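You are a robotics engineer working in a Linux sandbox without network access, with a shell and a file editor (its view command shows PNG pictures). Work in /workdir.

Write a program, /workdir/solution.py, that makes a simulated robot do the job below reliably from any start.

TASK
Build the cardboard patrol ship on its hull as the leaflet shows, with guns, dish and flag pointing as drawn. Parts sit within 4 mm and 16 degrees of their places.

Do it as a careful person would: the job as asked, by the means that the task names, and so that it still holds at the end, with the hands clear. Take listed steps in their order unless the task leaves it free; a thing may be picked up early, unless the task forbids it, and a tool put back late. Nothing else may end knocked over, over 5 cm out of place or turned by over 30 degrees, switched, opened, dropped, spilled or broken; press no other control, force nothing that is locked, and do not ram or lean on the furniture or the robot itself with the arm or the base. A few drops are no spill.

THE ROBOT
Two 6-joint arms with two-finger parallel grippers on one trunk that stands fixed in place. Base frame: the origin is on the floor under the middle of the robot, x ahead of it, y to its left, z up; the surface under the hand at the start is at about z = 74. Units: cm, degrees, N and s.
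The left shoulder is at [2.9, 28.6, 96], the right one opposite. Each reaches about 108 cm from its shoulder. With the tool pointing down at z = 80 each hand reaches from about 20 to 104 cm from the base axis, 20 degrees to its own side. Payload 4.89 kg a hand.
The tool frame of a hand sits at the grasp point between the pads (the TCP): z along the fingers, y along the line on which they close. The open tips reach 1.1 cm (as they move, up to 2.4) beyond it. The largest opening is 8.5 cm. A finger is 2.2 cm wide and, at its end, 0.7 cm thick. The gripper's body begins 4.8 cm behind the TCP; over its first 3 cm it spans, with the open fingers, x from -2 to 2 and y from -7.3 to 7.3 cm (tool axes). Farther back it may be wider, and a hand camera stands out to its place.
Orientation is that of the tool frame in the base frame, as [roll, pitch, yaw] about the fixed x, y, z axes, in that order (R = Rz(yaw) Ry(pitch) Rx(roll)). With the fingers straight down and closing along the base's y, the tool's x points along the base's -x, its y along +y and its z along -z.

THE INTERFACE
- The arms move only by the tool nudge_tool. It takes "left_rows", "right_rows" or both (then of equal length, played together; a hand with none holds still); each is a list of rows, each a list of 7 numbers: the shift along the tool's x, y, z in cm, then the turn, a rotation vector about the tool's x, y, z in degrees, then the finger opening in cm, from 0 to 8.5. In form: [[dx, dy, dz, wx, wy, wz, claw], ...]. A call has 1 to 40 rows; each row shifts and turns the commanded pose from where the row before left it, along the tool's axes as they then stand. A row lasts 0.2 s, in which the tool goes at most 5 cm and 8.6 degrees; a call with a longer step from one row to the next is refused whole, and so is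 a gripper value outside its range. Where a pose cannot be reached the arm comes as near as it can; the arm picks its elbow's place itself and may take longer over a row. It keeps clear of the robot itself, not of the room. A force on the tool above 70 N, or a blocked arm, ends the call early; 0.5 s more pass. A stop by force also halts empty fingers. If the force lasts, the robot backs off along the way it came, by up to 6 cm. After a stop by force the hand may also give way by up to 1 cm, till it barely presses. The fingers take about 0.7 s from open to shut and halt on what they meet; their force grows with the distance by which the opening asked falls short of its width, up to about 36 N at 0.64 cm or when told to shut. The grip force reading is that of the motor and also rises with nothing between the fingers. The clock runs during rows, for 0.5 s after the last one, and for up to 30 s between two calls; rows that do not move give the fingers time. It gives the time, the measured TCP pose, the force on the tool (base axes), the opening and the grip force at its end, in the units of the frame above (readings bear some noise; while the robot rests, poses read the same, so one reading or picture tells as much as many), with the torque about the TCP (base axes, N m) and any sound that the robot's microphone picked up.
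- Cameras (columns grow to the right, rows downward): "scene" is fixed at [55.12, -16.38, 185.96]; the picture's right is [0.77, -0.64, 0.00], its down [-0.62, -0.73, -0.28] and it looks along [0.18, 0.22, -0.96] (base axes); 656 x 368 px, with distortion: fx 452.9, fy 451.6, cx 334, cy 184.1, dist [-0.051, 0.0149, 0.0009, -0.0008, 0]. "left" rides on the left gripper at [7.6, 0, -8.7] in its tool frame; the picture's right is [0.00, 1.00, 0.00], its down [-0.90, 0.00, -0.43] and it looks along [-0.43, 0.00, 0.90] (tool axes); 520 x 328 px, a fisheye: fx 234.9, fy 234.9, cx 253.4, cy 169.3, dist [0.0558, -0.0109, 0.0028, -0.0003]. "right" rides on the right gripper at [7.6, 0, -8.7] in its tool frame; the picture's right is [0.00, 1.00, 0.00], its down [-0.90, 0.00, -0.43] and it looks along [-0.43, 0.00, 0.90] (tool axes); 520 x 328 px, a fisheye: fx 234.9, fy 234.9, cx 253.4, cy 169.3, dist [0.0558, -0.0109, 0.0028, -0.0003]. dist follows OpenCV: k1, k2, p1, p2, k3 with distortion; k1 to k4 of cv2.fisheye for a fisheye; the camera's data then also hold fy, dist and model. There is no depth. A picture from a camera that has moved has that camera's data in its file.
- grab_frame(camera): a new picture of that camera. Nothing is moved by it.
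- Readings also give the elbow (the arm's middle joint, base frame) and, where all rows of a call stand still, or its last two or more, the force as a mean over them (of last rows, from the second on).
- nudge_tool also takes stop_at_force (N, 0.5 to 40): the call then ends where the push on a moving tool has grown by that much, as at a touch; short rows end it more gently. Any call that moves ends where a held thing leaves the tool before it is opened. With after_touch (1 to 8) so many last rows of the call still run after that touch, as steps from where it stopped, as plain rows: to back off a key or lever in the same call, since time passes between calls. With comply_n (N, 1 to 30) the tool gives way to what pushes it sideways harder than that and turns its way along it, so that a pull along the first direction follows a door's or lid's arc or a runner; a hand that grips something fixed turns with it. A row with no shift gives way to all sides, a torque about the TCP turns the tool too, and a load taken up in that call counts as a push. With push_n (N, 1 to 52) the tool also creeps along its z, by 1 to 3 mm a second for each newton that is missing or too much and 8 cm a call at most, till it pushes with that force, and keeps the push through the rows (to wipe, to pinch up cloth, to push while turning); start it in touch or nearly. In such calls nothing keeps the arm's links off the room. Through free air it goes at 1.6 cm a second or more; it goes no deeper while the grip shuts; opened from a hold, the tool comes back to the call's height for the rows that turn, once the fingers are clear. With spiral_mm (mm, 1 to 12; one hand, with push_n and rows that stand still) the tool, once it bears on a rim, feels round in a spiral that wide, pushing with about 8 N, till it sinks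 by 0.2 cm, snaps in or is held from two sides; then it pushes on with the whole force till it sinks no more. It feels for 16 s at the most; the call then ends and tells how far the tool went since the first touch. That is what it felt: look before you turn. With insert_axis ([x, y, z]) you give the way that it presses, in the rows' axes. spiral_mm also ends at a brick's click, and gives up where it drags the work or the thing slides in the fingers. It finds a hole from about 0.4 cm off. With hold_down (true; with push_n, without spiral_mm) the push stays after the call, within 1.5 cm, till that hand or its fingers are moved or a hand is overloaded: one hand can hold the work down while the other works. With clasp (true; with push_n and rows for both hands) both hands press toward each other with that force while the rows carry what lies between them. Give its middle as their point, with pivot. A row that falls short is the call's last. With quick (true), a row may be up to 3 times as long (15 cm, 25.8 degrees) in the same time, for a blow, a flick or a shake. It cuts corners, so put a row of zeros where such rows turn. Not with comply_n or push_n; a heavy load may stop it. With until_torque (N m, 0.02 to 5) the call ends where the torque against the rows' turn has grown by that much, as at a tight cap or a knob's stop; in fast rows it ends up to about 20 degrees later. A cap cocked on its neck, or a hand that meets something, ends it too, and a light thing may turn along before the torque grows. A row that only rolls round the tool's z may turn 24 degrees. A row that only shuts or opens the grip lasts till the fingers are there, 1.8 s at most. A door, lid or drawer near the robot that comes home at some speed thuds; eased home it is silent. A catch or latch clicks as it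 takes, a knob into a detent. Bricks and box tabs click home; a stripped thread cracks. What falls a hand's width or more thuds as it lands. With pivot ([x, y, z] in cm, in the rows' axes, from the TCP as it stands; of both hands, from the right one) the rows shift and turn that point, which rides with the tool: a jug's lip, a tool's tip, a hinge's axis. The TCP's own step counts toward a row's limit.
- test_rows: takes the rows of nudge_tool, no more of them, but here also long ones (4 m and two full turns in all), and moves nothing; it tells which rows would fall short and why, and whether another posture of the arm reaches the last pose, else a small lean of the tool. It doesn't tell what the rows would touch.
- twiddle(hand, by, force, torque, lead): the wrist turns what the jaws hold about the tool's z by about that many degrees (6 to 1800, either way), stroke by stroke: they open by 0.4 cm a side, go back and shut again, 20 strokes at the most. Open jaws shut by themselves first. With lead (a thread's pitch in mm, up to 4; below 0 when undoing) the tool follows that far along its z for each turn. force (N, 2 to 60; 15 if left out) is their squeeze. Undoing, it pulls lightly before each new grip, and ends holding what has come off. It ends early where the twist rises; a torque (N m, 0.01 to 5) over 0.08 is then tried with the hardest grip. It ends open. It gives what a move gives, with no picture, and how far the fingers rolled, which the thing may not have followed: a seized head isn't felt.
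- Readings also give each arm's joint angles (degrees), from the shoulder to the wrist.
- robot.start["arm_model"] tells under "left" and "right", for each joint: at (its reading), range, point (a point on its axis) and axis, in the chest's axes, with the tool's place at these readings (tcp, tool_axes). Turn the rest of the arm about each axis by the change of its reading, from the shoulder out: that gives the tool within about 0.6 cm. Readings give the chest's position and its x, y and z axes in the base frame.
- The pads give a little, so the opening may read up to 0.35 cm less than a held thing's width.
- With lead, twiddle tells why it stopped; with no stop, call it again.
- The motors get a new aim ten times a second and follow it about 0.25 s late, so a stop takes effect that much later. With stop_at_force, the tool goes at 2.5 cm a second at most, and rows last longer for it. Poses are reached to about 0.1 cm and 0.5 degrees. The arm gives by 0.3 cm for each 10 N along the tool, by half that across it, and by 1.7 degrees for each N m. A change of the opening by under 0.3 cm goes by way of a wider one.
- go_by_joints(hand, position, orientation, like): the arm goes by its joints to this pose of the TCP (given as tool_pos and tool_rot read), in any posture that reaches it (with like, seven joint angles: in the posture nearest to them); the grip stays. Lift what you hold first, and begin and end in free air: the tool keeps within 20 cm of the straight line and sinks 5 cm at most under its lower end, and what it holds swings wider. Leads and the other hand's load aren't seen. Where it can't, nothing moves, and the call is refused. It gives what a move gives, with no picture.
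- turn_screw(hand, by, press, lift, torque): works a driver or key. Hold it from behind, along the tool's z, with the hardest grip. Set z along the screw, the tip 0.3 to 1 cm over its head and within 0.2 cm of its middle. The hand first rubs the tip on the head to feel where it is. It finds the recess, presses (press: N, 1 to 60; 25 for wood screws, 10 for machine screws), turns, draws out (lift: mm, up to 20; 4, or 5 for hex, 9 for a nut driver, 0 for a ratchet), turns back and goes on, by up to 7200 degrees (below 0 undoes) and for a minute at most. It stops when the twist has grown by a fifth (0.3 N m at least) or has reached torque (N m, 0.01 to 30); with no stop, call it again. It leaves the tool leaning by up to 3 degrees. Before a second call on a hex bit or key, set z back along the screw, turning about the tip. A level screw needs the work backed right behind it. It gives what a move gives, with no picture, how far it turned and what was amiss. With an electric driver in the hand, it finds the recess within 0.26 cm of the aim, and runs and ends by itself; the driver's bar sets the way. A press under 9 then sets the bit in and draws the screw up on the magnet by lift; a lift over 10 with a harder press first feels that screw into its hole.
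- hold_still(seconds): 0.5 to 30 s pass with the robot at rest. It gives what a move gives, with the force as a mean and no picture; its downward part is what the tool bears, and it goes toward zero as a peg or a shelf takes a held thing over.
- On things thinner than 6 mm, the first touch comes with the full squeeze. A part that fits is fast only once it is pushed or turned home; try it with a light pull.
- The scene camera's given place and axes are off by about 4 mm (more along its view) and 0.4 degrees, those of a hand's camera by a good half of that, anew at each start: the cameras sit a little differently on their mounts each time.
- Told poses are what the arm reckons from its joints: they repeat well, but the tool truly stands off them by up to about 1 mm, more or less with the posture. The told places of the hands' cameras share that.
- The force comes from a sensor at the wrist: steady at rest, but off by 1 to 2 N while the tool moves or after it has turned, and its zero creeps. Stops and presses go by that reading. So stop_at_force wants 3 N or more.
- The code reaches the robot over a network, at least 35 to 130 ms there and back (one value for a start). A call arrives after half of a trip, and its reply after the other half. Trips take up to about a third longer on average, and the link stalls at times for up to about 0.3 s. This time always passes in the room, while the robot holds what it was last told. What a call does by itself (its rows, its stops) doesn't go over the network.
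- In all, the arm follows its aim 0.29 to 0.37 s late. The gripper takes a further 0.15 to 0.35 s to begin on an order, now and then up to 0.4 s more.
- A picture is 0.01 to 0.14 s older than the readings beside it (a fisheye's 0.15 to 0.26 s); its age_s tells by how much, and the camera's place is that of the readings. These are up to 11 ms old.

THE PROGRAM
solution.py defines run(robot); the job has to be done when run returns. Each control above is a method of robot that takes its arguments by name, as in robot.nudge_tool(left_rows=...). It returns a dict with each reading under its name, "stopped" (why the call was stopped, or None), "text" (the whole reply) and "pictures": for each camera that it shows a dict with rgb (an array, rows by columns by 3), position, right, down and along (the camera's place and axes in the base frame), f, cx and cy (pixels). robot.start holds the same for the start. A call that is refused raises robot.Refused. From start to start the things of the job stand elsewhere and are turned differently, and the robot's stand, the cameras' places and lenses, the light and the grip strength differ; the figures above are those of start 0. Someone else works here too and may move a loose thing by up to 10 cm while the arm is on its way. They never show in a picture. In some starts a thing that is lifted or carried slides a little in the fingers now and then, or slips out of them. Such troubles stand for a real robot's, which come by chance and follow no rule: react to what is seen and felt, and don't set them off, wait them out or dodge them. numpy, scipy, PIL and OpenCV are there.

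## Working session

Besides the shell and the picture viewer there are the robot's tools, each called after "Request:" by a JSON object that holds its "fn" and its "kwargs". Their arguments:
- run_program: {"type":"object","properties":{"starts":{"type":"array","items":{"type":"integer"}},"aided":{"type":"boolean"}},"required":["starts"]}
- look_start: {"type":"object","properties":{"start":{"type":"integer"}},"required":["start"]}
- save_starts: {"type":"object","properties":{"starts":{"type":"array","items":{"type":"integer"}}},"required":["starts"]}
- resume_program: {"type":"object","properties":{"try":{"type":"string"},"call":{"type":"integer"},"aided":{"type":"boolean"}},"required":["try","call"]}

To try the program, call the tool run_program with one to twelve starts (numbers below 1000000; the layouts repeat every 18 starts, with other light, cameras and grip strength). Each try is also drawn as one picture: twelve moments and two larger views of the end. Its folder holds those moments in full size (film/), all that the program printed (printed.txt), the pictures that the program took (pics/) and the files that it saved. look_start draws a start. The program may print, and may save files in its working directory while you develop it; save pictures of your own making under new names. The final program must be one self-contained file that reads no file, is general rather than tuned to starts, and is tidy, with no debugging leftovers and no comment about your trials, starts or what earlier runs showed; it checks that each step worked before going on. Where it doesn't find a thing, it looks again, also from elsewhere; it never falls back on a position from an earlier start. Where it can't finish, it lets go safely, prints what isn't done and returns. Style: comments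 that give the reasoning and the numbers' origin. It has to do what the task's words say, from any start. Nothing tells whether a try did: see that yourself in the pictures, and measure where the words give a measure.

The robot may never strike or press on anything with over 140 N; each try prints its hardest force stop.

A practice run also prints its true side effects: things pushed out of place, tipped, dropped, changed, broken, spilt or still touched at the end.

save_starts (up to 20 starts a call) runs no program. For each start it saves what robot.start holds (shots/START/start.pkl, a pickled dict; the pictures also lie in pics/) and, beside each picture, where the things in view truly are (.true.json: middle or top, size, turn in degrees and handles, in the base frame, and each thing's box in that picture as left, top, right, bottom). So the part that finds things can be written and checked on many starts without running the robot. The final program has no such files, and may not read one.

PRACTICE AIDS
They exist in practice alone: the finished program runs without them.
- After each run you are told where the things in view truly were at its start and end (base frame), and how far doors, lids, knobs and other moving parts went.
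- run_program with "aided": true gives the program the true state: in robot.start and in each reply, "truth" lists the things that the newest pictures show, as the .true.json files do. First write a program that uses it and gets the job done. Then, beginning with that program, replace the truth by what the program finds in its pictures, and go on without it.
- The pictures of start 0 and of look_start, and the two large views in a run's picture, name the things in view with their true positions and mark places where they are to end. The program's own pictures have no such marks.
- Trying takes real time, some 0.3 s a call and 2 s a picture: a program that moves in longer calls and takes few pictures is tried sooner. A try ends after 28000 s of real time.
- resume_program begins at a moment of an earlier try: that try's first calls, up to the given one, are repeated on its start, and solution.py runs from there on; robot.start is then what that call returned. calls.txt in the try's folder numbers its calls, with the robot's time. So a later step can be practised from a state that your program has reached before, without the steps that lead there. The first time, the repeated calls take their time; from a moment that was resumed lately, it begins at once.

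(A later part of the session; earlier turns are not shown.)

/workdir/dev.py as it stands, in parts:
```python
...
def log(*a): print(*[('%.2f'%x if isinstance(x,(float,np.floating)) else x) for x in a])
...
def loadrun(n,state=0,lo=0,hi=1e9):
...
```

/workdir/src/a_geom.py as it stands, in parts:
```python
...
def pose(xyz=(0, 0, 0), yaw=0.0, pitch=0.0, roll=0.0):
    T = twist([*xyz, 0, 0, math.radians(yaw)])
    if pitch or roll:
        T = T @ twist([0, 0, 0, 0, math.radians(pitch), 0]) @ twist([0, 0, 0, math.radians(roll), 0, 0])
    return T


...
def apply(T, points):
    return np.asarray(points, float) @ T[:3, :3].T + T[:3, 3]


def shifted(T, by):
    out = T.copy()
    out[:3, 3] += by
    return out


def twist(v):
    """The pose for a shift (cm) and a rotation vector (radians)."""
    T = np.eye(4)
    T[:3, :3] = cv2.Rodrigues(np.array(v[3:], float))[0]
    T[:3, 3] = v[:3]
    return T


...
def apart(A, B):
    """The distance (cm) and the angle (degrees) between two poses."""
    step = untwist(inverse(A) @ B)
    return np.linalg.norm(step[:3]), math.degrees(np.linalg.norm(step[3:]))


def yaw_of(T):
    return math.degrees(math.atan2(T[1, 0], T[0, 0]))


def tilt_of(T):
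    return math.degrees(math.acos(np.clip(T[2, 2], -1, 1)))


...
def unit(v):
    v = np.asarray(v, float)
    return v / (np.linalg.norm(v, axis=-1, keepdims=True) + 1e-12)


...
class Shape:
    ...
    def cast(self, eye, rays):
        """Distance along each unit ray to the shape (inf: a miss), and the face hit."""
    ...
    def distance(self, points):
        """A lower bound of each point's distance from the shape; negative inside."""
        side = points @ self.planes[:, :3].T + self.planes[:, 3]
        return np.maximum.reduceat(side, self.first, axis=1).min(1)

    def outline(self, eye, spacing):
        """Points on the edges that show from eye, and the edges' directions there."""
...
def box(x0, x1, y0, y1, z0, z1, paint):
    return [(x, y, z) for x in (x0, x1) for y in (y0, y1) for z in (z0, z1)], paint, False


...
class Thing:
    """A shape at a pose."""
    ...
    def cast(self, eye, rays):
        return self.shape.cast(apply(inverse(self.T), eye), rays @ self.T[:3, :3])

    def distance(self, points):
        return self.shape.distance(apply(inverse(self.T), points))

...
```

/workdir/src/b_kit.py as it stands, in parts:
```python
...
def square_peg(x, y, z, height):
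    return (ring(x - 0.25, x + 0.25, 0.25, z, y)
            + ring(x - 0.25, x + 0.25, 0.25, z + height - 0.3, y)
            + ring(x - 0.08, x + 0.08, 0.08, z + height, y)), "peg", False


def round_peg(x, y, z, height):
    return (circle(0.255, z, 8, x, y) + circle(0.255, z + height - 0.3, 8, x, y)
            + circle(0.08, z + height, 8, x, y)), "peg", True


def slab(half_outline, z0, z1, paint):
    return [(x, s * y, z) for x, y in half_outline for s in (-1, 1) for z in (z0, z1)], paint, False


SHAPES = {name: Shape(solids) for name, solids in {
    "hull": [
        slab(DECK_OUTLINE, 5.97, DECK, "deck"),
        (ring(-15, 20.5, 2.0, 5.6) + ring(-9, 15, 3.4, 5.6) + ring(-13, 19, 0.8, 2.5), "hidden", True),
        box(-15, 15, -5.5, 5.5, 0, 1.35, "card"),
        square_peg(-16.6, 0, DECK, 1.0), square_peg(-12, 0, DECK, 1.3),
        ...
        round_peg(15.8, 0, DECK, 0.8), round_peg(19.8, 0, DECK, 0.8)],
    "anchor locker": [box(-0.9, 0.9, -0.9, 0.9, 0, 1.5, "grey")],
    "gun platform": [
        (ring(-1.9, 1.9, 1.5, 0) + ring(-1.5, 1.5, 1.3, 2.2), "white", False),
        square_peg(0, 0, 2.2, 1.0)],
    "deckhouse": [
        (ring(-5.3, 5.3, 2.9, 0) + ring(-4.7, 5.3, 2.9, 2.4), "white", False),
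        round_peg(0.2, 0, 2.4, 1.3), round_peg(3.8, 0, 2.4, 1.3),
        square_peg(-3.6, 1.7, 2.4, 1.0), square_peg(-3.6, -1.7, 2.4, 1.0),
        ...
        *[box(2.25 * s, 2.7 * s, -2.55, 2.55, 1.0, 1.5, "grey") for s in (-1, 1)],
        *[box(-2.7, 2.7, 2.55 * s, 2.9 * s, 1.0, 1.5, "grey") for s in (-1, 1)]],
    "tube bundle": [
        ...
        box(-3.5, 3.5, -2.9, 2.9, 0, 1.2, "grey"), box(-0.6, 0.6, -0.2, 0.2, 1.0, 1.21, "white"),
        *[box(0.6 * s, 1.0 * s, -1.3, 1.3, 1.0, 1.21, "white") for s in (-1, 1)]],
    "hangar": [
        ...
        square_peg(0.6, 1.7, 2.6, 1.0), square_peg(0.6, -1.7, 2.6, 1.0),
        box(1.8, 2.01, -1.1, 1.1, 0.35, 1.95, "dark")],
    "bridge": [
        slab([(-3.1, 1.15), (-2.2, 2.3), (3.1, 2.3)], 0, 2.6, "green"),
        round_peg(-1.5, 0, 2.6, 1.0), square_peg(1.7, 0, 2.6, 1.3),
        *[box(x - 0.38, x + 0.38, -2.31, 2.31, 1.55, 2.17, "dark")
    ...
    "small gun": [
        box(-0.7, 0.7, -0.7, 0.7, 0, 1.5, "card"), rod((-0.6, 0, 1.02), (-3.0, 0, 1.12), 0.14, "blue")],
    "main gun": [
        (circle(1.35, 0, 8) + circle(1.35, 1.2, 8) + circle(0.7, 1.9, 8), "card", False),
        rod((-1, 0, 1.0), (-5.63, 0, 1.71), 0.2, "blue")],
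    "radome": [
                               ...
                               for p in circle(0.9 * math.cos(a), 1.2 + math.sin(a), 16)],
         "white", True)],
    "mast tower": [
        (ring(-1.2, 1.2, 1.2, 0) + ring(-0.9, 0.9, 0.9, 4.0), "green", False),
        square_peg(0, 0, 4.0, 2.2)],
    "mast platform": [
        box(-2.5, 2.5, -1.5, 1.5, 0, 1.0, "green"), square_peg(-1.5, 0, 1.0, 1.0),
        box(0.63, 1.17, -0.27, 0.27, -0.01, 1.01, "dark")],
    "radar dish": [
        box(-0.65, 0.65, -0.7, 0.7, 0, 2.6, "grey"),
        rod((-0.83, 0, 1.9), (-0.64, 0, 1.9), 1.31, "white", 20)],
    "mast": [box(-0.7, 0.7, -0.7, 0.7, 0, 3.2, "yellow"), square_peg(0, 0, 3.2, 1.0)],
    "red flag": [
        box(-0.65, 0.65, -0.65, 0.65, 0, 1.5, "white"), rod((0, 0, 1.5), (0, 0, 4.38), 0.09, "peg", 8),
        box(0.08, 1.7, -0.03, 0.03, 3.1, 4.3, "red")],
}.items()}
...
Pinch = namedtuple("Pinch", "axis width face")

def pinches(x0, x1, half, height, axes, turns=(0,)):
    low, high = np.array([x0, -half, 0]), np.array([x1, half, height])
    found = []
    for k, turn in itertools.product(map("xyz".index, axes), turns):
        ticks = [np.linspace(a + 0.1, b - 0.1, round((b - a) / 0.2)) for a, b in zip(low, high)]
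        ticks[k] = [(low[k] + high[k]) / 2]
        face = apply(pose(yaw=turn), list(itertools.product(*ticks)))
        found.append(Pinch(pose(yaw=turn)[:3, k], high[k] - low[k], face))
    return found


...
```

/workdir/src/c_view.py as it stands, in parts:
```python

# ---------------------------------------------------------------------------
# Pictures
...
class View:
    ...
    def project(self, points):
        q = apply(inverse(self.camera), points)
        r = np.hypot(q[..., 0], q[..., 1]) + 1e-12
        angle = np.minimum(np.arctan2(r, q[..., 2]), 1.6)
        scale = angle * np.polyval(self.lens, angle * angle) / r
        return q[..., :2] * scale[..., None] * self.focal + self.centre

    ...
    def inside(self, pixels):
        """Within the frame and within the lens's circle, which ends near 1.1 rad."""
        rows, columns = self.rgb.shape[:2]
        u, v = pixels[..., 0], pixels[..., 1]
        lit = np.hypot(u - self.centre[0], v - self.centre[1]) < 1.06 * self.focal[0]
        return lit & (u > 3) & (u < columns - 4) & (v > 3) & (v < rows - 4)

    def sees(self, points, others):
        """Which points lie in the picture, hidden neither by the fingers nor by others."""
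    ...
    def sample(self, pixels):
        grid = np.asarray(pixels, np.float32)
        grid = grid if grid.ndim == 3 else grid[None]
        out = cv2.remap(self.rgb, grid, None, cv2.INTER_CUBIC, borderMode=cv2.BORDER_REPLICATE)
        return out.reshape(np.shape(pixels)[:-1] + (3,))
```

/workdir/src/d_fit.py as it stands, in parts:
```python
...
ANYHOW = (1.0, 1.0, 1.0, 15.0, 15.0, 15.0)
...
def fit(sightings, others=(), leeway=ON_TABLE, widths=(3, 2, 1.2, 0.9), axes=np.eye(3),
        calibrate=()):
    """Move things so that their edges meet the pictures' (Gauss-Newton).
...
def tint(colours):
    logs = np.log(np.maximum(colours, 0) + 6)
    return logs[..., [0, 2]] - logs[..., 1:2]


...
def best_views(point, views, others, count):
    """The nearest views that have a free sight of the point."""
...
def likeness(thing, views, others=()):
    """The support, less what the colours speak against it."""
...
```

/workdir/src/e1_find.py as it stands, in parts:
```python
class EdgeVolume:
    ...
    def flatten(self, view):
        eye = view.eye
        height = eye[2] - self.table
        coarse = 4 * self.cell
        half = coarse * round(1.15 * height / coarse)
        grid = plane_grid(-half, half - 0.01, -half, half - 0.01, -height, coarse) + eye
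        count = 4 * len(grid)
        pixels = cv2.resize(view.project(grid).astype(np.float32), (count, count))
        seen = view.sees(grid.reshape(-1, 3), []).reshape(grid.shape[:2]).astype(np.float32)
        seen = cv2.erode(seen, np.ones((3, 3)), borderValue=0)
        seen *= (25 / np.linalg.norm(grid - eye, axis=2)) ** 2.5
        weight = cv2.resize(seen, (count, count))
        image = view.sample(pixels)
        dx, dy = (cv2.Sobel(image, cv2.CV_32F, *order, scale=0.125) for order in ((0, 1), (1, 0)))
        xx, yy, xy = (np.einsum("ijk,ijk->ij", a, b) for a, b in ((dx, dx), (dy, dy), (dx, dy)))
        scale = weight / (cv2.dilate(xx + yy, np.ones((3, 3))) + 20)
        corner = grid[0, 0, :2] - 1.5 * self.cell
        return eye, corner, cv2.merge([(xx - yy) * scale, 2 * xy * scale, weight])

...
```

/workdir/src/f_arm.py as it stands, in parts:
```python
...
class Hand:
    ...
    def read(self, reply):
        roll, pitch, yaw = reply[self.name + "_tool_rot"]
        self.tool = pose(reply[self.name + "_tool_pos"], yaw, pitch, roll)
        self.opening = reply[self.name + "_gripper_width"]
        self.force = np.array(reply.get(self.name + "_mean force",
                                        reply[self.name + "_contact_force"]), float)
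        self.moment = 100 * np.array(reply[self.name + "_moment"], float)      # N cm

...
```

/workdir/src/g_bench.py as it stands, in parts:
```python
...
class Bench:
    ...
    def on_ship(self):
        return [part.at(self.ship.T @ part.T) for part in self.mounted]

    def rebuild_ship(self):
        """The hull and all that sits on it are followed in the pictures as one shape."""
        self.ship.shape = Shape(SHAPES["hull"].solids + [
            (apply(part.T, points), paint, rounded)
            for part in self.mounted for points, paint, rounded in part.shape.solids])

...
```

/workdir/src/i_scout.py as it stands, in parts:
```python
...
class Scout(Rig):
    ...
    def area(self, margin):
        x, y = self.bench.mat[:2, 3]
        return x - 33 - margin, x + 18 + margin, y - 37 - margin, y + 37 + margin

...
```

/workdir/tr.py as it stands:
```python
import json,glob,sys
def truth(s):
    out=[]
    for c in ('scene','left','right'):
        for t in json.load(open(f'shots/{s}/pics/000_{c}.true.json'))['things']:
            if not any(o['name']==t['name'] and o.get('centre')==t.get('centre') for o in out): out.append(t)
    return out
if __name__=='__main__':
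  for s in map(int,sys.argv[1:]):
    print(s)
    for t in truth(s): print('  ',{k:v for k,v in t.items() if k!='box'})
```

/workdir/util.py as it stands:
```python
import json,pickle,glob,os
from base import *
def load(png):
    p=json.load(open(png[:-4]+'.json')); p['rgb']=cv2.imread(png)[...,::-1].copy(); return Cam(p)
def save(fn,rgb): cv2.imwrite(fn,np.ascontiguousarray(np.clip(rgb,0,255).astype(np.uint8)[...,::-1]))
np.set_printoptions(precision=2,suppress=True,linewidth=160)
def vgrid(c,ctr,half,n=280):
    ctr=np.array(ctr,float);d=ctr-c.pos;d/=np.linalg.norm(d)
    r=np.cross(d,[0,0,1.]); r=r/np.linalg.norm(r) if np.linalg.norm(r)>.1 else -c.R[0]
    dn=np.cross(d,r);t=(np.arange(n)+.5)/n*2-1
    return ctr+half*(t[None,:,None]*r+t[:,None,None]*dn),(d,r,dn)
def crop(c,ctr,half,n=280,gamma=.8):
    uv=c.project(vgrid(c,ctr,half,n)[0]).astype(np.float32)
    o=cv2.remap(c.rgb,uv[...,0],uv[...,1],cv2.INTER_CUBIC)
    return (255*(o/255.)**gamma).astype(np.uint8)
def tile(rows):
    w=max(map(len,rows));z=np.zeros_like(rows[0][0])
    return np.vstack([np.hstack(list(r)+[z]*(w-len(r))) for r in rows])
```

View /workdir/tmp/a.png

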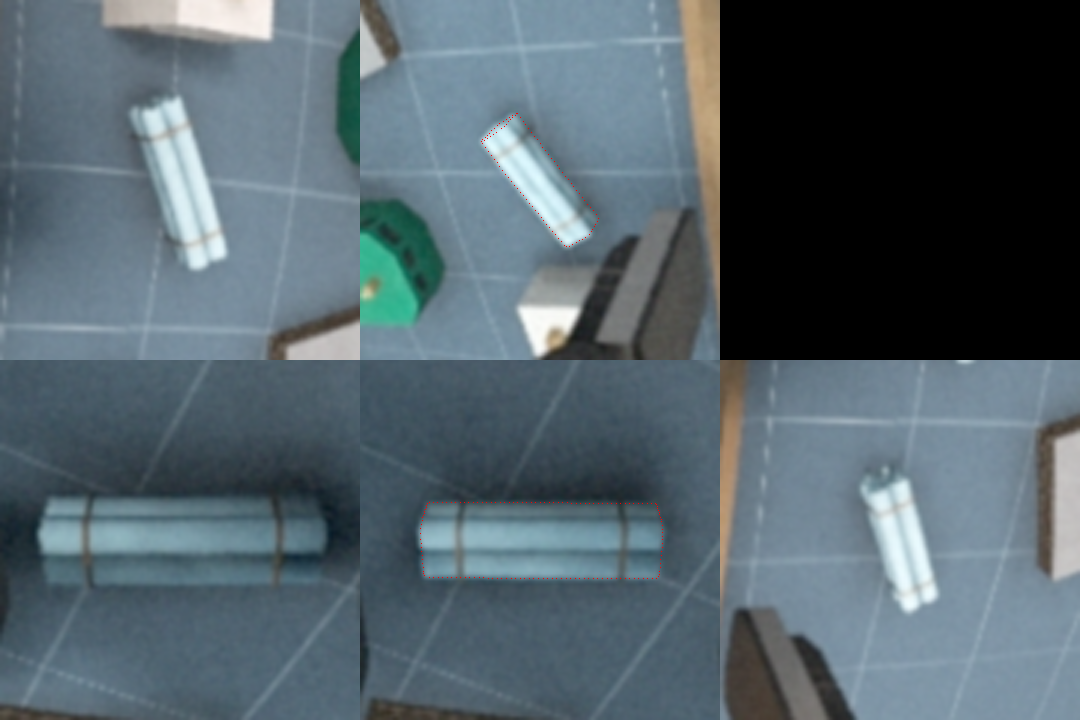

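```bash
cd /workdir && cp -r src src_v1 && cat > ed.py <<'E'
def sub(f,a,b,c=1):
    f=f if '.' in f else __import__('glob').glob('/workdir/src/%s_*.py'%f)[0]
    s=open(f).read();assert a in s,(f,a);open(f,'w').write(s.replace(a,b,c))
def between(f,a,b,new):
    f=f if '.' in f else __import__('glob').glob('/workdir/src/%s_*.py'%f)[0]
    s=open(f).read();i=s.index(a);j=s.index(b,i) if b else len(s);open(f,'w').write(s[:i]+new+s[j:])
E
python - <<'E'
from ed import *
sub('b','''def slab(''','''def hole(x=0.0, y=0.0, depth=0.3):
    """A peg's hole, as a dark patch in the underside."""
    return box(x - 0.27, x + 0.27, y - 0.27, y + 0.27, -0.01, depth, "dark")


def slab(''')
sub('b','[box(-0.9, 0.9, -0.9, 0.9, 0, 1.5, "grey")]','[box(-0.9, 0.9, -0.9, 0.9, 0, 1.5, "grey"), hole()]')
sub('b','square_peg(0, 0, 2.2, 1.0)]','square_peg(0, 0, 2.2, 1.0), hole()]')
sub('b','round_peg(3.8, 0, 2.4, 1.3),','round_peg(3.8, 0, 2.4, 1.3), hole(-3.9), hole(3.9),')
sub('b','1.0, 1.5, "grey") for s in (-1, 1)]],','1.0, 1.5, "grey") for s in (-1, 1)], hole()],')
sub('b','1.21, "white") for s in (-1, 1)]],','1.21, "white") for s in (-1, 1)], hole(-2), hole(2)],')
sub('b','0.35, 1.95, "dark")]','0.35, 1.95, "dark"), hole(0, -1.6), hole(0, 1.6)]')
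sub('b','square_peg(1.7, 0, 2.6, 1.3),','square_peg(1.7, 0, 2.6, 1.3), hole(-1.8), hole(1.8),')
sub('b','0.14, "blue")]','0.14, "blue"),\n        hole()]')
sub('b','0.2, "blue")]','0.2, "blue"), hole()]')
sub('b','"white", True)],','"white", True), hole()],')
sub('b','square_peg(0, 0, 4.0, 2.2)]','square_peg(0, 0, 4.0, 2.2), hole()]')
sub('b','''square_peg(-1.5, 0, 1.0, 1.0),
        box(0.63, 1.17, -0.27, 0.27, -0.01, 1.01, "dark")],''','''square_peg(-1.5, 0, 1.0, 1.0), hole(0.9, 0, 1.01)],''')
sub('b','1.31, "white", 20)]','1.31, "white", 20), hole()]')
sub('b','square_peg(0, 0, 3.2, 1.0)]','square_peg(0, 0, 3.2, 1.0), hole()]')
sub('b','3.1, 4.3, "red")]','3.1, 4.3, "red"), hole()]')
between('b','def pinches(','# ------','''def pinches(x0, x1, half, z0, z1, axes, turns=(0,)):
    low, high = np.array([x0, -half, z0]), np.array([x1, half, z1])
    found = []
    for k, turn in itertools.product(map("xyz".index, axes), turns):
        ticks = [np.linspace(a + 0.1, b - 0.1, round((b - a) / 0.2)) for a, b in zip(low, high)]
        ticks[k] = [(low[k] + high[k]) / 2]
        face = apply(pose(yaw=turn), list(itertools.product(*ticks)))
        found.append(Pinch(pose(yaw=turn)[:3, k], high[k] - low[k], face))
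    return found


PINCHES = {
    "anchor locker": pinches(-0.9, 0.9, 0.9, 0, 1.5, "xyz"),
    "gun platform": (pinches(-1.7, 1.7, 1.47, 0, 2.2, "yz")
                     + pinches(-1.85, 1.85, 0.6, 0, 1.0, "x")),
    "deckhouse": pinches(-4.9, 5.3, 2.9, 0, 2.4, "yz"),
    "tube cradle": pinches(-2.7, 2.7, 2.9, 0, 1.5, "xyz"),
    "tube bundle": pinches(-0.7, 0.7, 2.5, 0, 1.4, "xyz"),
    "helideck": pinches(-3.5, 3.5, 2.9, 0, 1.2, "xyz"),
    "hangar": pinches(-1.6, 2, 2.9, 0, 2.6, "y") + pinches(-1, 2, 2.9, 0, 2.6, "z"),
    "bridge": pinches(-2.2, 3.1, 2.3, 0, 2.6, "yz") + pinches(-3.1, 3.1, 1.15, 0, 2.6, "x"),
    "small gun": pinches(-0.7, 0.7, 0.7, 0, 1.5, "xyz"),
    "main gun": (pinches(-0.6, 0.6, 1.25, 0, 1.2, "y", (0, 45, -45))
                 + pinches(-0.6, 0.6, 0.6, 0, 1.9, "z")),
    "radome": pinches(-0.5, 0.5, 0.9, 0, 1.4, "y", range(0, 180, 45)),
    "mast tower": pinches(-1.17, 1.17, 1.17, 0, 4.0, "xy"),
    "mast platform": pinches(-2.5, 2.5, 1.5, 0, 1.0, "xyz"),
    "radar dish": (pinches(-0.65, 0.65, 0.7, 0, 2.6, "y") + pinches(-0.83, 0.65, 0.7, 0.6, 2.6, "x")
                   + pinches(-1.13, -0.33, 1.31, 1.5, 2.3, "y")),       # by the disc's rim
    "mast": pinches(-0.7, 0.7, 0.7, 0, 3.2, "xy"),
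    "red flag": pinches(-0.65, 0.65, 0.65, 0, 1.5, "xy"),
}


@functools.cache
def centre_of(name):
    """A part's centre of mass."""
    corners = SHAPES[name].corners
    ticks = corners.min(0) + np.outer(np.arange(0.5, 24) / 24, np.ptp(corners, axis=0))
    points = np.array(list(itertools.product(*ticks.T)))
    return points[SHAPES[name].distance(points) < 0].mean(0)


def tipping(up):
    """The least turn that brings the given direction to the top."""
    return twist([0, 0, 0, *Rotation.align_vectors([0, 0, 1], up)[0].as_rotvec()])


@functools.cache
def rests(name):
    """The poses in which a part can lie on the plane z = 0; the upright one first."""
    planes = ConvexHull(SHAPES[name].corners).equations
    downs, heights = planes[:, :3], -planes @ np.r_[centre_of(name), 1]
    found = [np.eye(4)]
    # Rolled over, a bundle is the same again: it can only differ by standing on end.
    for k in np.flatnonzero((np.abs(downs[:, 1]) > 0.9) | (name != "tube bundle")):
        # A face bears the part if the plumb line from the centre leaves through no other.
        bears = (heights[k] * downs @ downs[k] - heights).max() < 1e-3
        if bears and max(-T[2, :3] @ downs[k] for T in found) < 0.9:
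            T = tipping(-downs[k])
            found.append(shifted(T, [0, 0, heights[k]] - apply(T, centre_of(name))))
    return found


''')
E
cat > src/e2_cloud.py <<'E'


class EdgeCloud:
    """Points on the edges of things that are not known yet, with the edges' directions.

    It serves to find a part that may lie anyhow, as after a fall onto the ship. Along the
    ray of an edge pixel, the edge is where the other pictures show it too.
    """

    def __init__(self, views, area, table, known):
        self.views, self.maps = views, [self.edge_planes(view) for view in views]
        top = max(thing.corners[:, 2].max() for thing in known) + 4
        traced = [self.trace(k, area, np.arange(table, top, 0.15)) for k in range(len(views))]
        points, along = map(np.vstack, zip(*traced))
        new = np.min([thing.distance(points) for thing in known], 0) > 0.25
        new &= points[:, 2] > table + 0.4
        _, one_a_cell = np.unique(np.rint(points[new] / 0.15), axis=0, return_index=True)
        self.points, self.along = points[new][one_a_cell], along[new][one_a_cell]

    @staticmethod
    def edge_planes(view):
        """For each pixel the normal of the plane through the eye and its edge; as long as
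        the edge is clear."""
        dx, dy = (cv2.Sobel(view.rgb, cv2.CV_32F, *order, scale=0.125) for order in ((1, 0), (0, 1)))
        xx, yy, xy = (np.einsum("ijk,ijk->ij", a, b) for a, b in ((dx, dx), (dy, dy), (dx, dy)))
        clear = (xx + yy) / (cv2.dilate(xx + yy, np.ones((3, 3))) + 12)
        angle = 0.5 * np.arctan2(2 * xy, xx - yy)
        i, j = np.nonzero(clear > 0.2)
        pixels = np.c_[j, i]
        rays = view.rays(pixels)
        ahead = view.rays(pixels + np.c_[-np.sin(angle[i, j]), np.cos(angle[i, j])])
        length = np.sqrt(clear[i, j]) * view.sees(view.eye + 30 * rays, [])
        planes = np.zeros_like(view.rgb)
        planes[i, j] = unit(np.cross(rays, ahead)) * length[:, None]
        return planes

    def trace(self, k, area, heights):
        view, planes = self.views[k], self.maps[k]
        i, j = (index[::2] for index in np.nonzero((planes ** 2).sum(2) > 0.65))
        rays, eye = view.rays(np.c_[j, i]), view.eye
        depth = (heights[heights < eye[2] - 8] - eye[2]) / np.minimum(rays[:, 2:], -0.01)
        points = eye + depth[..., None] * rays[:, None]
        within = ((points[..., :2] > area[::2]) & (points[..., :2] < area[1::2])).all(2)
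        use = within.any(1) & (rays[:, 2] < -0.5)
        points, within, rays = points[use], within[use], rays[use]
        across = unit(np.cross(planes[i[use], j[use]], rays))
        total, aa, ab, bb = np.zeros((4,) + within.shape)
        for other, other_planes in zip(self.views, self.maps):
            if other is not view and use.any():
                normal = cv2.remap(other_planes, other.project(points).astype(np.float32), None,
                                   cv2.INTER_NEAREST)
                a, b = (np.einsum("ijk,ik->ij", normal, way) for way in (across, rays))
                total += (normal ** 2).sum(2)
                aa, ab, bb = aa + a * a, ab + a * b, bb + b * b
        # One direction lies in all planes of a real edge. Chance planes miss it by 1/3 in
        # the mean square, and count against it.
        score = total - 6 * ((aa + bb) / 2 - np.hypot((aa - bb) / 2, ab))
        best = np.arange(len(rays)), score.argmax(1)
        angle = 0.5 * np.arctan2(-2 * ab[best], bb[best] - aa[best])[:, None]
        keep = within[best] & (score[best] > 0.6 + 0.22 * len(self.views))
        return points[best][keep], (np.cos(angle) * across + np.sin(angle) * rays)[keep]

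    def search(self, name, count):
        """Turned every way in steps of 15 degrees, the shape's edges vote for its place."""
        shape, found, chance = SHAPES[name], [], np.random.default_rng(0)
        cell = 0.25 + 0.14 * shape.radius
        for k, z in enumerate(np.linspace(1, -1, 180)):
            # A spiral by the golden angle spreads the directions evenly over the sphere.
            up = np.array([math.sqrt(1 - z * z) * f(2.4 * k) for f in (math.cos, math.sin)] + [z])
            points, along = shape.outline(shape.middle + 25 * up, shape.radius / 7)
            tipped = tipping(up) @ pose(-shape.middle)
            for yaw in range(0, 360, 15):
                T = pose(yaw=yaw) @ tipped
                mine, theirs = np.nonzero(np.abs(along @ T[:3, :3].T @ self.along.T) > 0.94)
                if len(mine):
                    places = self.points[theirs] - apply(T, points)[mine]
                    cells = np.floor(places / cell + chance.random(3)).astype(int) @ [1 << 20, 1 << 10, 1]
                    chosen, votes = np.unique(np.unique(cells * 1024 + mine) // 1024, return_counts=True)
                    place = places[cells == chosen[votes.argmax()]].mean(0)
                    found.append((votes.max() / (len(points) + 10), shifted(T, place)))
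        things = []
        for _, T in sorted(found, key=lambda pair: -pair[0])[:10 * count]:
            offsets = (apart(T, thing.T) for thing in things)
            if len(things) < count and all(shift > 2 * cell or turn > 25 for shift, turn in offsets):
                things.append(Thing(name, shape, T))
                things[-1].vs = (len(things), _)  #DEV
        return things
E
cat > t1.py <<'E'
from dev import *
for n in PINCHES: print(n,centre_of(n).round(2),[tuple(int(x) for x in (T[2,:3]*10).round()) for T in rests(n)[1:]])
H,B,V=loadrun('12_4',16,372,381);V=list(V.values())
B.loose=[p for p in B.loose if p.name!='mast platform']
hid=[p for p in B.on_ship() if p.name in('main gun',)]+[B.on_ship()[9]]
del B.mounted[14],B.mounted[9];B.rebuild_ship()
t=time.time();C=EdgeCloud(V,(44,84,-5,35),74,B.things());print(len(C.points),time.time()-t)
im=np.zeros((600,1200,3))
for p in C.points:
    im[int((84-p[0])*15),int((35-p[1])*15)]=255; im[int(599-(p[2]-74)*15),600+int((35-p[1])*15)]=255
save('tmp/a.png',im)
for h in hid: print(h.name,h.middle,yaw_of(h.T))
for n in('mast platform','main gun','small gun'):
    t=time.time();F=C.search(n,40);t1=time.time();R=[]
    for p in F:
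        vs=best_views(p.middle,V,[B.ship],5);fit([(p,vs)],B.things(),ANYHOW,(4,2.5,1.5,.9));R.append((likeness(p,vs,B.things()),p))
    print(n,t1-t,time.time()-t1)
    for s,p in sorted(R,key=lambda r:-r[0])[:5]: log('  ',s,p.vs[0],p.vs[1],p.middle,tilt_of(p.T),yaw_of(p.T))
E
python t1.py
```

```text
anchor locker [-0.   -0.    0.75] [(0, 10, 0), (-10, 0, 0), (10, 0, 0), (0, -10, 0), (0, 0, -10)]
gun platform [0.   0.   1.07] [(10, 0, -2), (0, 10, -1), (0, 6, -8), (0, -10, -1), (-10, 0, -2), (6, 0, -8), (-6, 0, -8), (0, 0, -10), (0, -6, -8)]
deckhouse [0.13 0.   1.22] [(-1, 4, -9), (1, -1, -10), (-10, 0, 0), (0, -10, 0), (0, 10, 0)]
tube cradle [-0.   -0.    0.64] [(0, -10, 0), (10, 0, 0), (-10, 0, 0), (0, 0, -10), (0, 10, 0)]
tube bundle [ 0.  -0.   0.7] [(0, 10, 0), (0, -10, 0)]
helideck [-0.  -0.   0.6] [(-10, 0, 0), (0, 10, 0), (0, -10, 0), (10, 0, 0), (0, 0, -10)]
hangar [0.24 0.   1.22] [(0, 10, 0), (9, 0, -4), (5, 0, -8), (-10, 0, 0), (0, -10, 0), (-6, 0, -8)]
bridge [0.1 0.  1.3] [(1, -4, -9), (1, 4, -9), (0, -10, 0), (8, 6, 0), (10, 0, 0), (8, -6, 0), (-10, 0, 0), (0, 10, 0), (-7, 0, -7)]
small gun [-0.07 -0.    0.76] [(0, 10, 0), (-10, 0, 0), (0, 0, -10), (0, -10, 0)]
main gun [-0.23  0.    0.86] [(0, 0, -10), (0, -10, 0), (-7, -7, 0), (-5, -5, -7), (0, -8, -7), (-8, 0, -7), (-10, 0, 0), (0, 10, 0), (-7, 7, 0), (-5, 5, -7), (0, 8, -7), (10, 0, -2)]
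radome [-0.    0.    0.93] [(-4, -9, 0), (9, 4, 0), (4, 9, 0), (-9, 4, 0), (4, -9, 0), (-9, -4, 0), (-4, 9, 0), (9, -4, 0), (0, 0, -10)]
mast tower [ 0.   -0.    1.81] [(10, 0, -1), (0, 10, -1), (0, 0, -10), (-10, 0, -1), (0, -10, -1)]
mast platform [-0.02  0.    0.5 ] [(0, 10, 0), (10, 0, 0), (7, 0, -7), (-10, 0, 0), (0, -10, 0), (0, -6, -8), (0, 6, -8), (-2, 0, -10)]
radar dish [-0.13 -0.    1.43] [(-4, 9, 0), (-10, 0, 0), (-4, 0, -9), (-4, -9, 0), (10, 0, 0)]
mast [0.   0.   1.63] [(0, 10, 0), (-10, 0, 0), (10, 0, 0), (0, -10, 0), (0, 0, -10)]
red flag [0.06 0.   1.03] [(-9, 0, 3), (0, 10, 0), (10, 0, 0), (0, -10, 0), (0, 0, -10)]
7558 2.433284044265747
main gun [63.48 22.23 83.15] -89.95065428233224
small gun [65.19 15.88 83.16] -89.95065428233224
mast platform 23.669942617416382 2.4555294513702393
   0.73 2 0.51 [74.92  5.31 74.62] 166.05 -62.32
   0.72 22 0.35 [74.92  5.3  74.59] 165.93 -62.42
   0.69 1 0.62 [74.92  5.31 74.62] 166.02 117.65
   0.63 3 0.51 [75.04  5.1  75.55] 14.08 -62.41
   0.60 5 0.41 [75.04  5.1  75.55] 14.12 117.62
main gun 20.850568532943726 3.594487190246582
   0.69 26 0.35 [63.58 22.22 83.16] 0.52 -90.61
   0.37 30 0.34 [68.73  1.59 75.88] 84.15 -81.75
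   0.33 36 0.34 [66.76  9.21 83.08] 36.16 -92.03
   0.33 14 0.36 [66.39 11.85 83.53] 162.94 90.98
   0.31 40 0.33 [66.54 11.83 81.22] 76.96 -77.92
small gun 21.54556679725647 2.488265037536621
   0.74 2 0.49 [65.28 15.82 83.18] 0.55 -90.38
   0.53 1 0.52 [65.58 15.86 83.46] 108.55 -91.25
   0.49 39 0.34 [68.46 23.13 73.7 ] 94.78 -104.33
   0.44 12 0.37 [66.3  11.11 82.46] 63.94 -89.77
   0.41 7 0.38 [65.15 15.81 83.29] 84.58 -80.77
```

View /workdir/tmp/a.png

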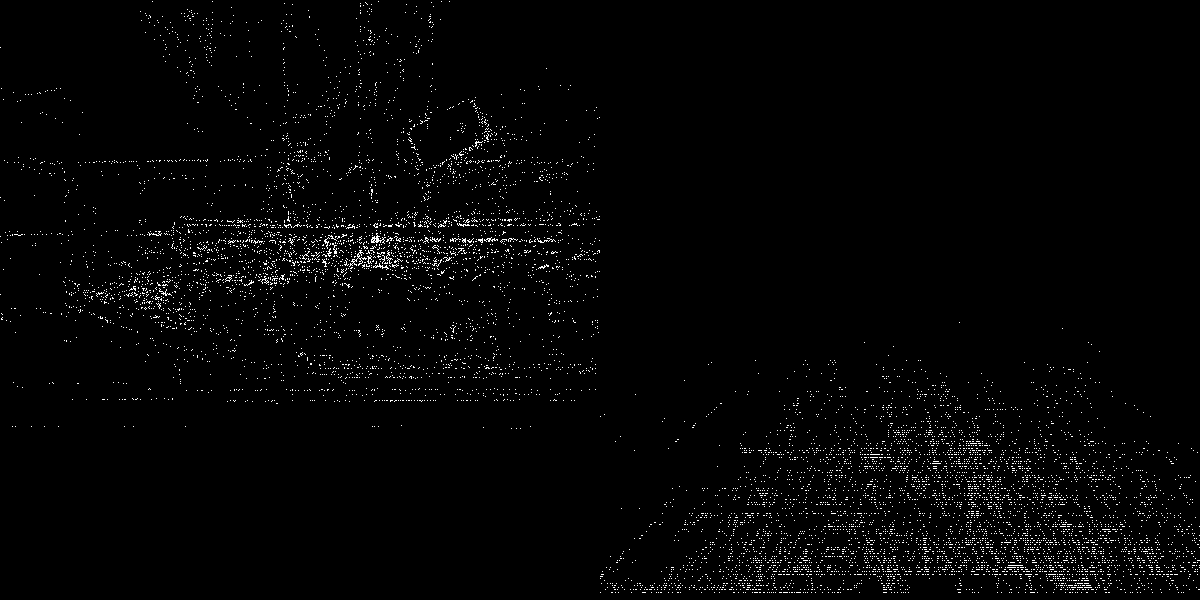

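```bash
cd /workdir && python - <<'E'
from ed import *
between('e2','    def __init__','    def search','''    def __init__(self, views, area, table, known):
        self.views, self.area, self.table, self.known = views, area, table, known
        self.maps = [self.new_edges(view) for view in views]
        points, along = map(np.vstack, zip(*map(self.trace, views, self.maps)))
        # Whatever lies on something has edges within 4 cm of it.
        off = np.min([points[:, 2] - table] + [thing.distance(points) for thing in known], 0)
        points, along = points[(off > 0.3) & (off < 4)], along[(off > 0.3) & (off < 4)]
        _, first, count = np.unique(np.rint(points / 0.2), axis=0, return_index=True, return_counts=True)
        self.points, self.along = points[first[count > MINC]], along[first[count > MINC]]

    def new_edges(self, view):
        """For each pixel on an edge that is no known thing's: the normal of the plane through
        eye and edge (longer where the edge is clear), the colours on both sides, and the
        distance to what is known to lie behind."""
        dx, dy = (cv2.Sobel(view.rgb, cv2.CV_32F, *order, scale=0.125) for order in ((1, 0), (0, 1)))
        xx, yy, xy = (np.einsum("ijk,ijk->ij", a, b) for a, b in ((dx, dx), (dy, dy), (dx, dy)))
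        clear = (xx + yy) / (cv2.dilate(xx + yy, np.ones((3, 3))) + 12)
        i, j = np.nonzero(clear > 0.25)
        angle = 0.5 * np.arctan2(2 * xy, xx - yy)[i, j]
        sides = np.c_[j, i] + np.multiply.outer([-1.6, 1.6], np.c_[np.cos(angle), np.sin(angle)])
        rays = view.rays(sides.reshape(-1, 2))
        depth, face = (self.table - view.eye[2]) / np.minimum(rays[:, 2], -0.01), np.full(len(rays), -1)
        for thing in self.known:
            hit, hit_face = thing.cast(view.eye, rays)
            depth, face = np.minimum(depth, hit), np.where(hit < depth, hit_face, face)
        rays, depth, face = rays.reshape(2, -1, 3), depth.reshape(2, -1), face.reshape(2, -1)
        length = np.sqrt(clear[i, j]) * (face[0] == face[1]) * view.sees(view.eye + 30 * rays[0], [])
        normals, colours = np.zeros_like(view.rgb), np.zeros((2,) + view.rgb.shape, np.float32)
        behind = np.zeros_like(clear)
        normals[i, j], behind[i, j] = unit(rays[1] - rays[0]) * length[:, None], depth.mean(0)
        colour = view.sample(sides)
        colours[:, i, j] = np.dstack([tint(colour) - view.hand.cast, 0.3 * np.log(colour.mean(2) + 20)])
        return normals, colours, behind

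    def trace(self, view, edges):
        normals, colours, behind = edges
        i, j = np.nonzero((normals ** 2).sum(2) > 0.6)
        rays, eye = view.rays(np.c_[j, i]), view.eye
        depth = behind[i, j, None] / (1 + 0.007 * np.arange(-2, 150))
        points = eye + depth[..., None] * rays[:, None]
        within = ((points[..., :2] > self.area[::2]) & (points[..., :2] < self.area[1::2])).all(2)
        use = within.any(1) & (rays[:, 2] < -0.5)
        i, j, points, within, rays = i[use], j[use], points[use], within[use], rays[use]
        across = unit(np.cross(normals[i, j], rays))
        total, aa, ab, bb = np.zeros((4,) + within.shape)
        for other, (other_normals, other_colours, _) in zip(self.views, self.maps):
            if other is not view:
                pixels = np.rint(other.project(points)).astype(int)
                u, v = (pixels * other.inside(pixels)[..., None]).transpose(2, 0, 1)
                met = row, _ = np.nonzero(other_normals[v, u, 0])
                normal, colour = other_normals[v[met], u[met]], other_colours[:, v[met], u[met]]
                # One side of an edge is the thing itself, and looks alike from everywhere.
                flipped = (normal * normals[i[row], j[row]]).sum(1, keepdims=True) < 0
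                unlike = ((np.where(flipped, colour[::-1], colour) - colours[:, i[row], j[row]]) ** 2).sum(2)
                normal /= np.sqrt(1 + (unlike.min(0)[:, None] / TOL ** 2) ** 2)
                a, b = ((normal * way[row]).sum(1) for way in (across, rays))
                for sums, term in zip((total, aa, ab, bb), ((normal ** 2).sum(1), a * a, a * b, b * b)):
                    sums[met] += term
        # One direction lies in all planes of a real edge; planes that miss it count against it.
        score = total - 8 * ((aa + bb) / 2 - np.hypot((aa - bb) / 2, ab))
        score[:, :5] *= 1.5         # in doubt, it is a mark on the known surface
        best = np.arange(len(rays)), score.argmax(1)
        angle = 0.5 * np.arctan2(-2 * ab[best], bb[best] - aa[best])[:, None]
        keep = within[best] & (score[best] > THR + 0.12 * len(self.views))
        return points[best][keep], (np.cos(angle) * across + np.sin(angle) * rays)[keep]

''')
sub('t1.py','from dev import *','from dev import *\nimport dev;dev.MINC,dev.TOL,dev.THR=map(float,sys.argv[1:])')
sub('t1.py','for n in PINCHES: print','#')
sub('t1.py','[:5]','[:3]')
E
python t1.py 1 .15 .8;python t1.py 0 .12 .9
```

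```text
Traceback (most recent call last):
  File "/workdir/t1.py", line 8, in <module>
    t=time.time();C=EdgeCloud(V,(44,84,-5,35),74,B.things());print(len(C.points),time.time()-t)
                    ~~~~~~~~~^^^^^^^^^^^^^^^^^^^^^^^^^^^^^^^
  File "/workdir/src/e2_cloud.py", line 12, in __init__
    self.maps = [self.new_edges(view) for view in views]
                 ~~~~~~~~~~~~~~^^^^^^
  File "/workdir/src/e2_cloud.py", line 40, in new_edges
    colour = view.sample(sides)
  File "/workdir/src/c_view.py", line 67, in sample
    out = cv2.remap(self.rgb, grid, None, cv2.INTER_CUBIC, borderMode=cv2.BORDER_REPLICATE)
cv2.error: OpenCV(4.12.0) /io/opencv/modules/imgproc/src/imgwarp.cpp:1713: error: (-215:Assertion failed) dst.cols < SHRT_MAX && dst.rows < SHRT_MAX && src.cols < SHRT_MAX && src.rows < SHRT_MAX in function 'remap'

Traceback (most recent call last):
  File "/workdir/t1.py", line 8, in <module>
    t=time.time();C=EdgeCloud(V,(44,84,-5,35),74,B.things());print(len(C.points),time.time()-t)
                    ~~~~~~~~~^^^^^^^^^^^^^^^^^^^^^^^^^^^^^^^
  File "/workdir/src/e2_cloud.py", line 12, in __init__
    self.maps = [self.new_edges(view) for view in views]
                 ~~~~~~~~~~~~~~^^^^^^
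  File "/workdir/src/e2_cloud.py", line 40, in new_edges
    colour = view.sample(sides)
  File "/workdir/src/c_view.py", line 67, in sample
    out = cv2.remap(self.rgb, grid, None, cv2.INTER_CUBIC, borderMode=cv2.BORDER_REPLICATE)
cv2.error: OpenCV(4.12.0) /io/opencv/modules/imgproc/src/imgwarp.cpp:1713: error: (-215:Assertion failed) dst.cols < SHRT_MAX && dst.rows < SHRT_MAX && src.cols < SHRT_MAX && src.rows < SHRT_MAX in function 'remap'
```

View /workdir/tmp/a.png

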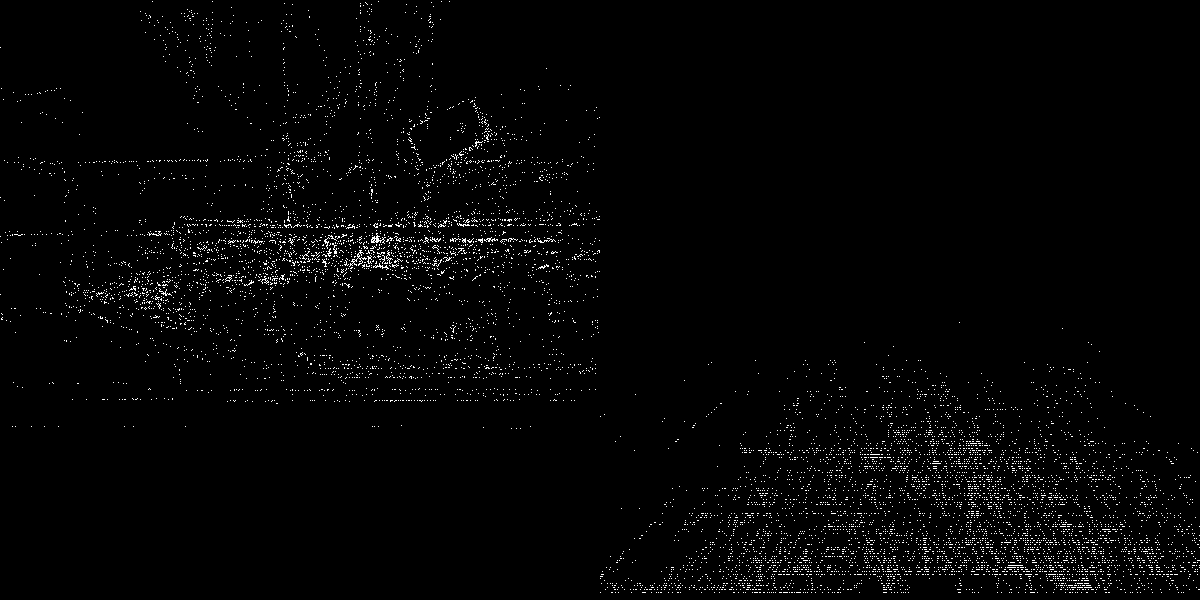

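```bash
cd /workdir && python - <<'E'
from ed import *
sub('e2','''        angle = 0.5 * np.arctan2(2 * xy, xx - yy)[i, j]
        sides = np.c_[j, i] + np.multiply.outer([-1.6, 1.6], np.c_[np.cos(angle), np.sin(angle)])
        rays = view.rays(sides.reshape(-1, 2))
''','''        angle = 0.5 * np.arctan2(2 * xy, xx - yy)
        sides = np.dstack(np.indices(angle.shape)[::-1]) + np.multiply.outer(
            [-1.6, 1.6], np.dstack([np.cos(angle), np.sin(angle)]))
        rays = view.rays(sides[:, i, j].reshape(-1, 2))
''')
between('e2','        normals, colours = np.zeros_like','    def trace','''        normals, behind = np.zeros_like(view.rgb), np.zeros_like(clear)
        normals[i, j], behind[i, j] = unit(rays[1] - rays[0]) * length[:, None], depth.mean(0)
        colours = [np.dstack([tint(colour) - view.hand.cast, 0.3 * np.log(np.abs(colour).mean(2) + 20)])
                   for colour in map(view.sample, sides)]
        return normals, np.array(colours), behind

''')
E
python t1.py 0 .12 .9;python t1.py 1 .15 .8
```

```text
2480 14.693288326263428
main gun [63.48 22.23 83.15] -89.95065428233224
small gun [65.19 15.88 83.16] -89.95065428233224
mast platform 8.602298259735107 3.3946802616119385
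   0.73 3 0.44 [74.92  5.31 74.63] 166.05 -62.35
   0.71 5 0.38 [74.92  5.31 74.59] 165.88 -62.38
   0.69 1 0.60 [74.92  5.31 74.62] 166.06 117.69
main gun 7.001511096954346 3.2382922172546387
   0.69 23 0.28 [63.58 22.22 83.16] 0.50 -90.63
   0.23 4 0.33 [55.32  8.19 72.87] 38.39 83.30
   0.16 14 0.29 [55.52 -3.83 73.1 ] 28.09 -92.41
small gun 8.944457769393921 2.795260190963745
   0.74 1 0.47 [65.28 15.82 83.18] 0.54 -90.37
   0.51 5 0.36 [65.48 15.81 83.33] 87.15 -97.20
   0.50 28 0.33 [65.06 15.81 83.36] 85.38 -83.94
963 15.759594440460205
main gun [63.48 22.23 83.15] -89.95065428233224
small gun [65.19 15.88 83.16] -89.95065428233224
mast platform 3.6164283752441406 3.4674246311187744
   0.73 3 0.43 [74.92  5.31 74.62] 166.04 -62.33
   0.72 9 0.30 [74.92  5.31 74.59] 165.89 -62.39
   0.69 1 0.58 [74.92  5.31 74.61] 165.99 117.67
main gun 3.2027173042297363 3.7573704719543457
   0.69 10 0.28 [63.58 22.22 83.16] 0.51 -90.63
   0.28 39 0.23 [55.07  9.88 74.09] 86.26 84.09
   0.21 34 0.24 [65.15 17.47 83.24] 6.15 106.23
small gun 3.4041316509246826 2.8468234539031982
   0.74 1 0.47 [65.28 15.82 83.18] 0.55 -90.38
   0.51 3 0.38 [65.48 15.81 83.33] 87.33 -97.18
   0.50 19 0.33 [65.06 15.81 83.36] 85.19 -83.92
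```

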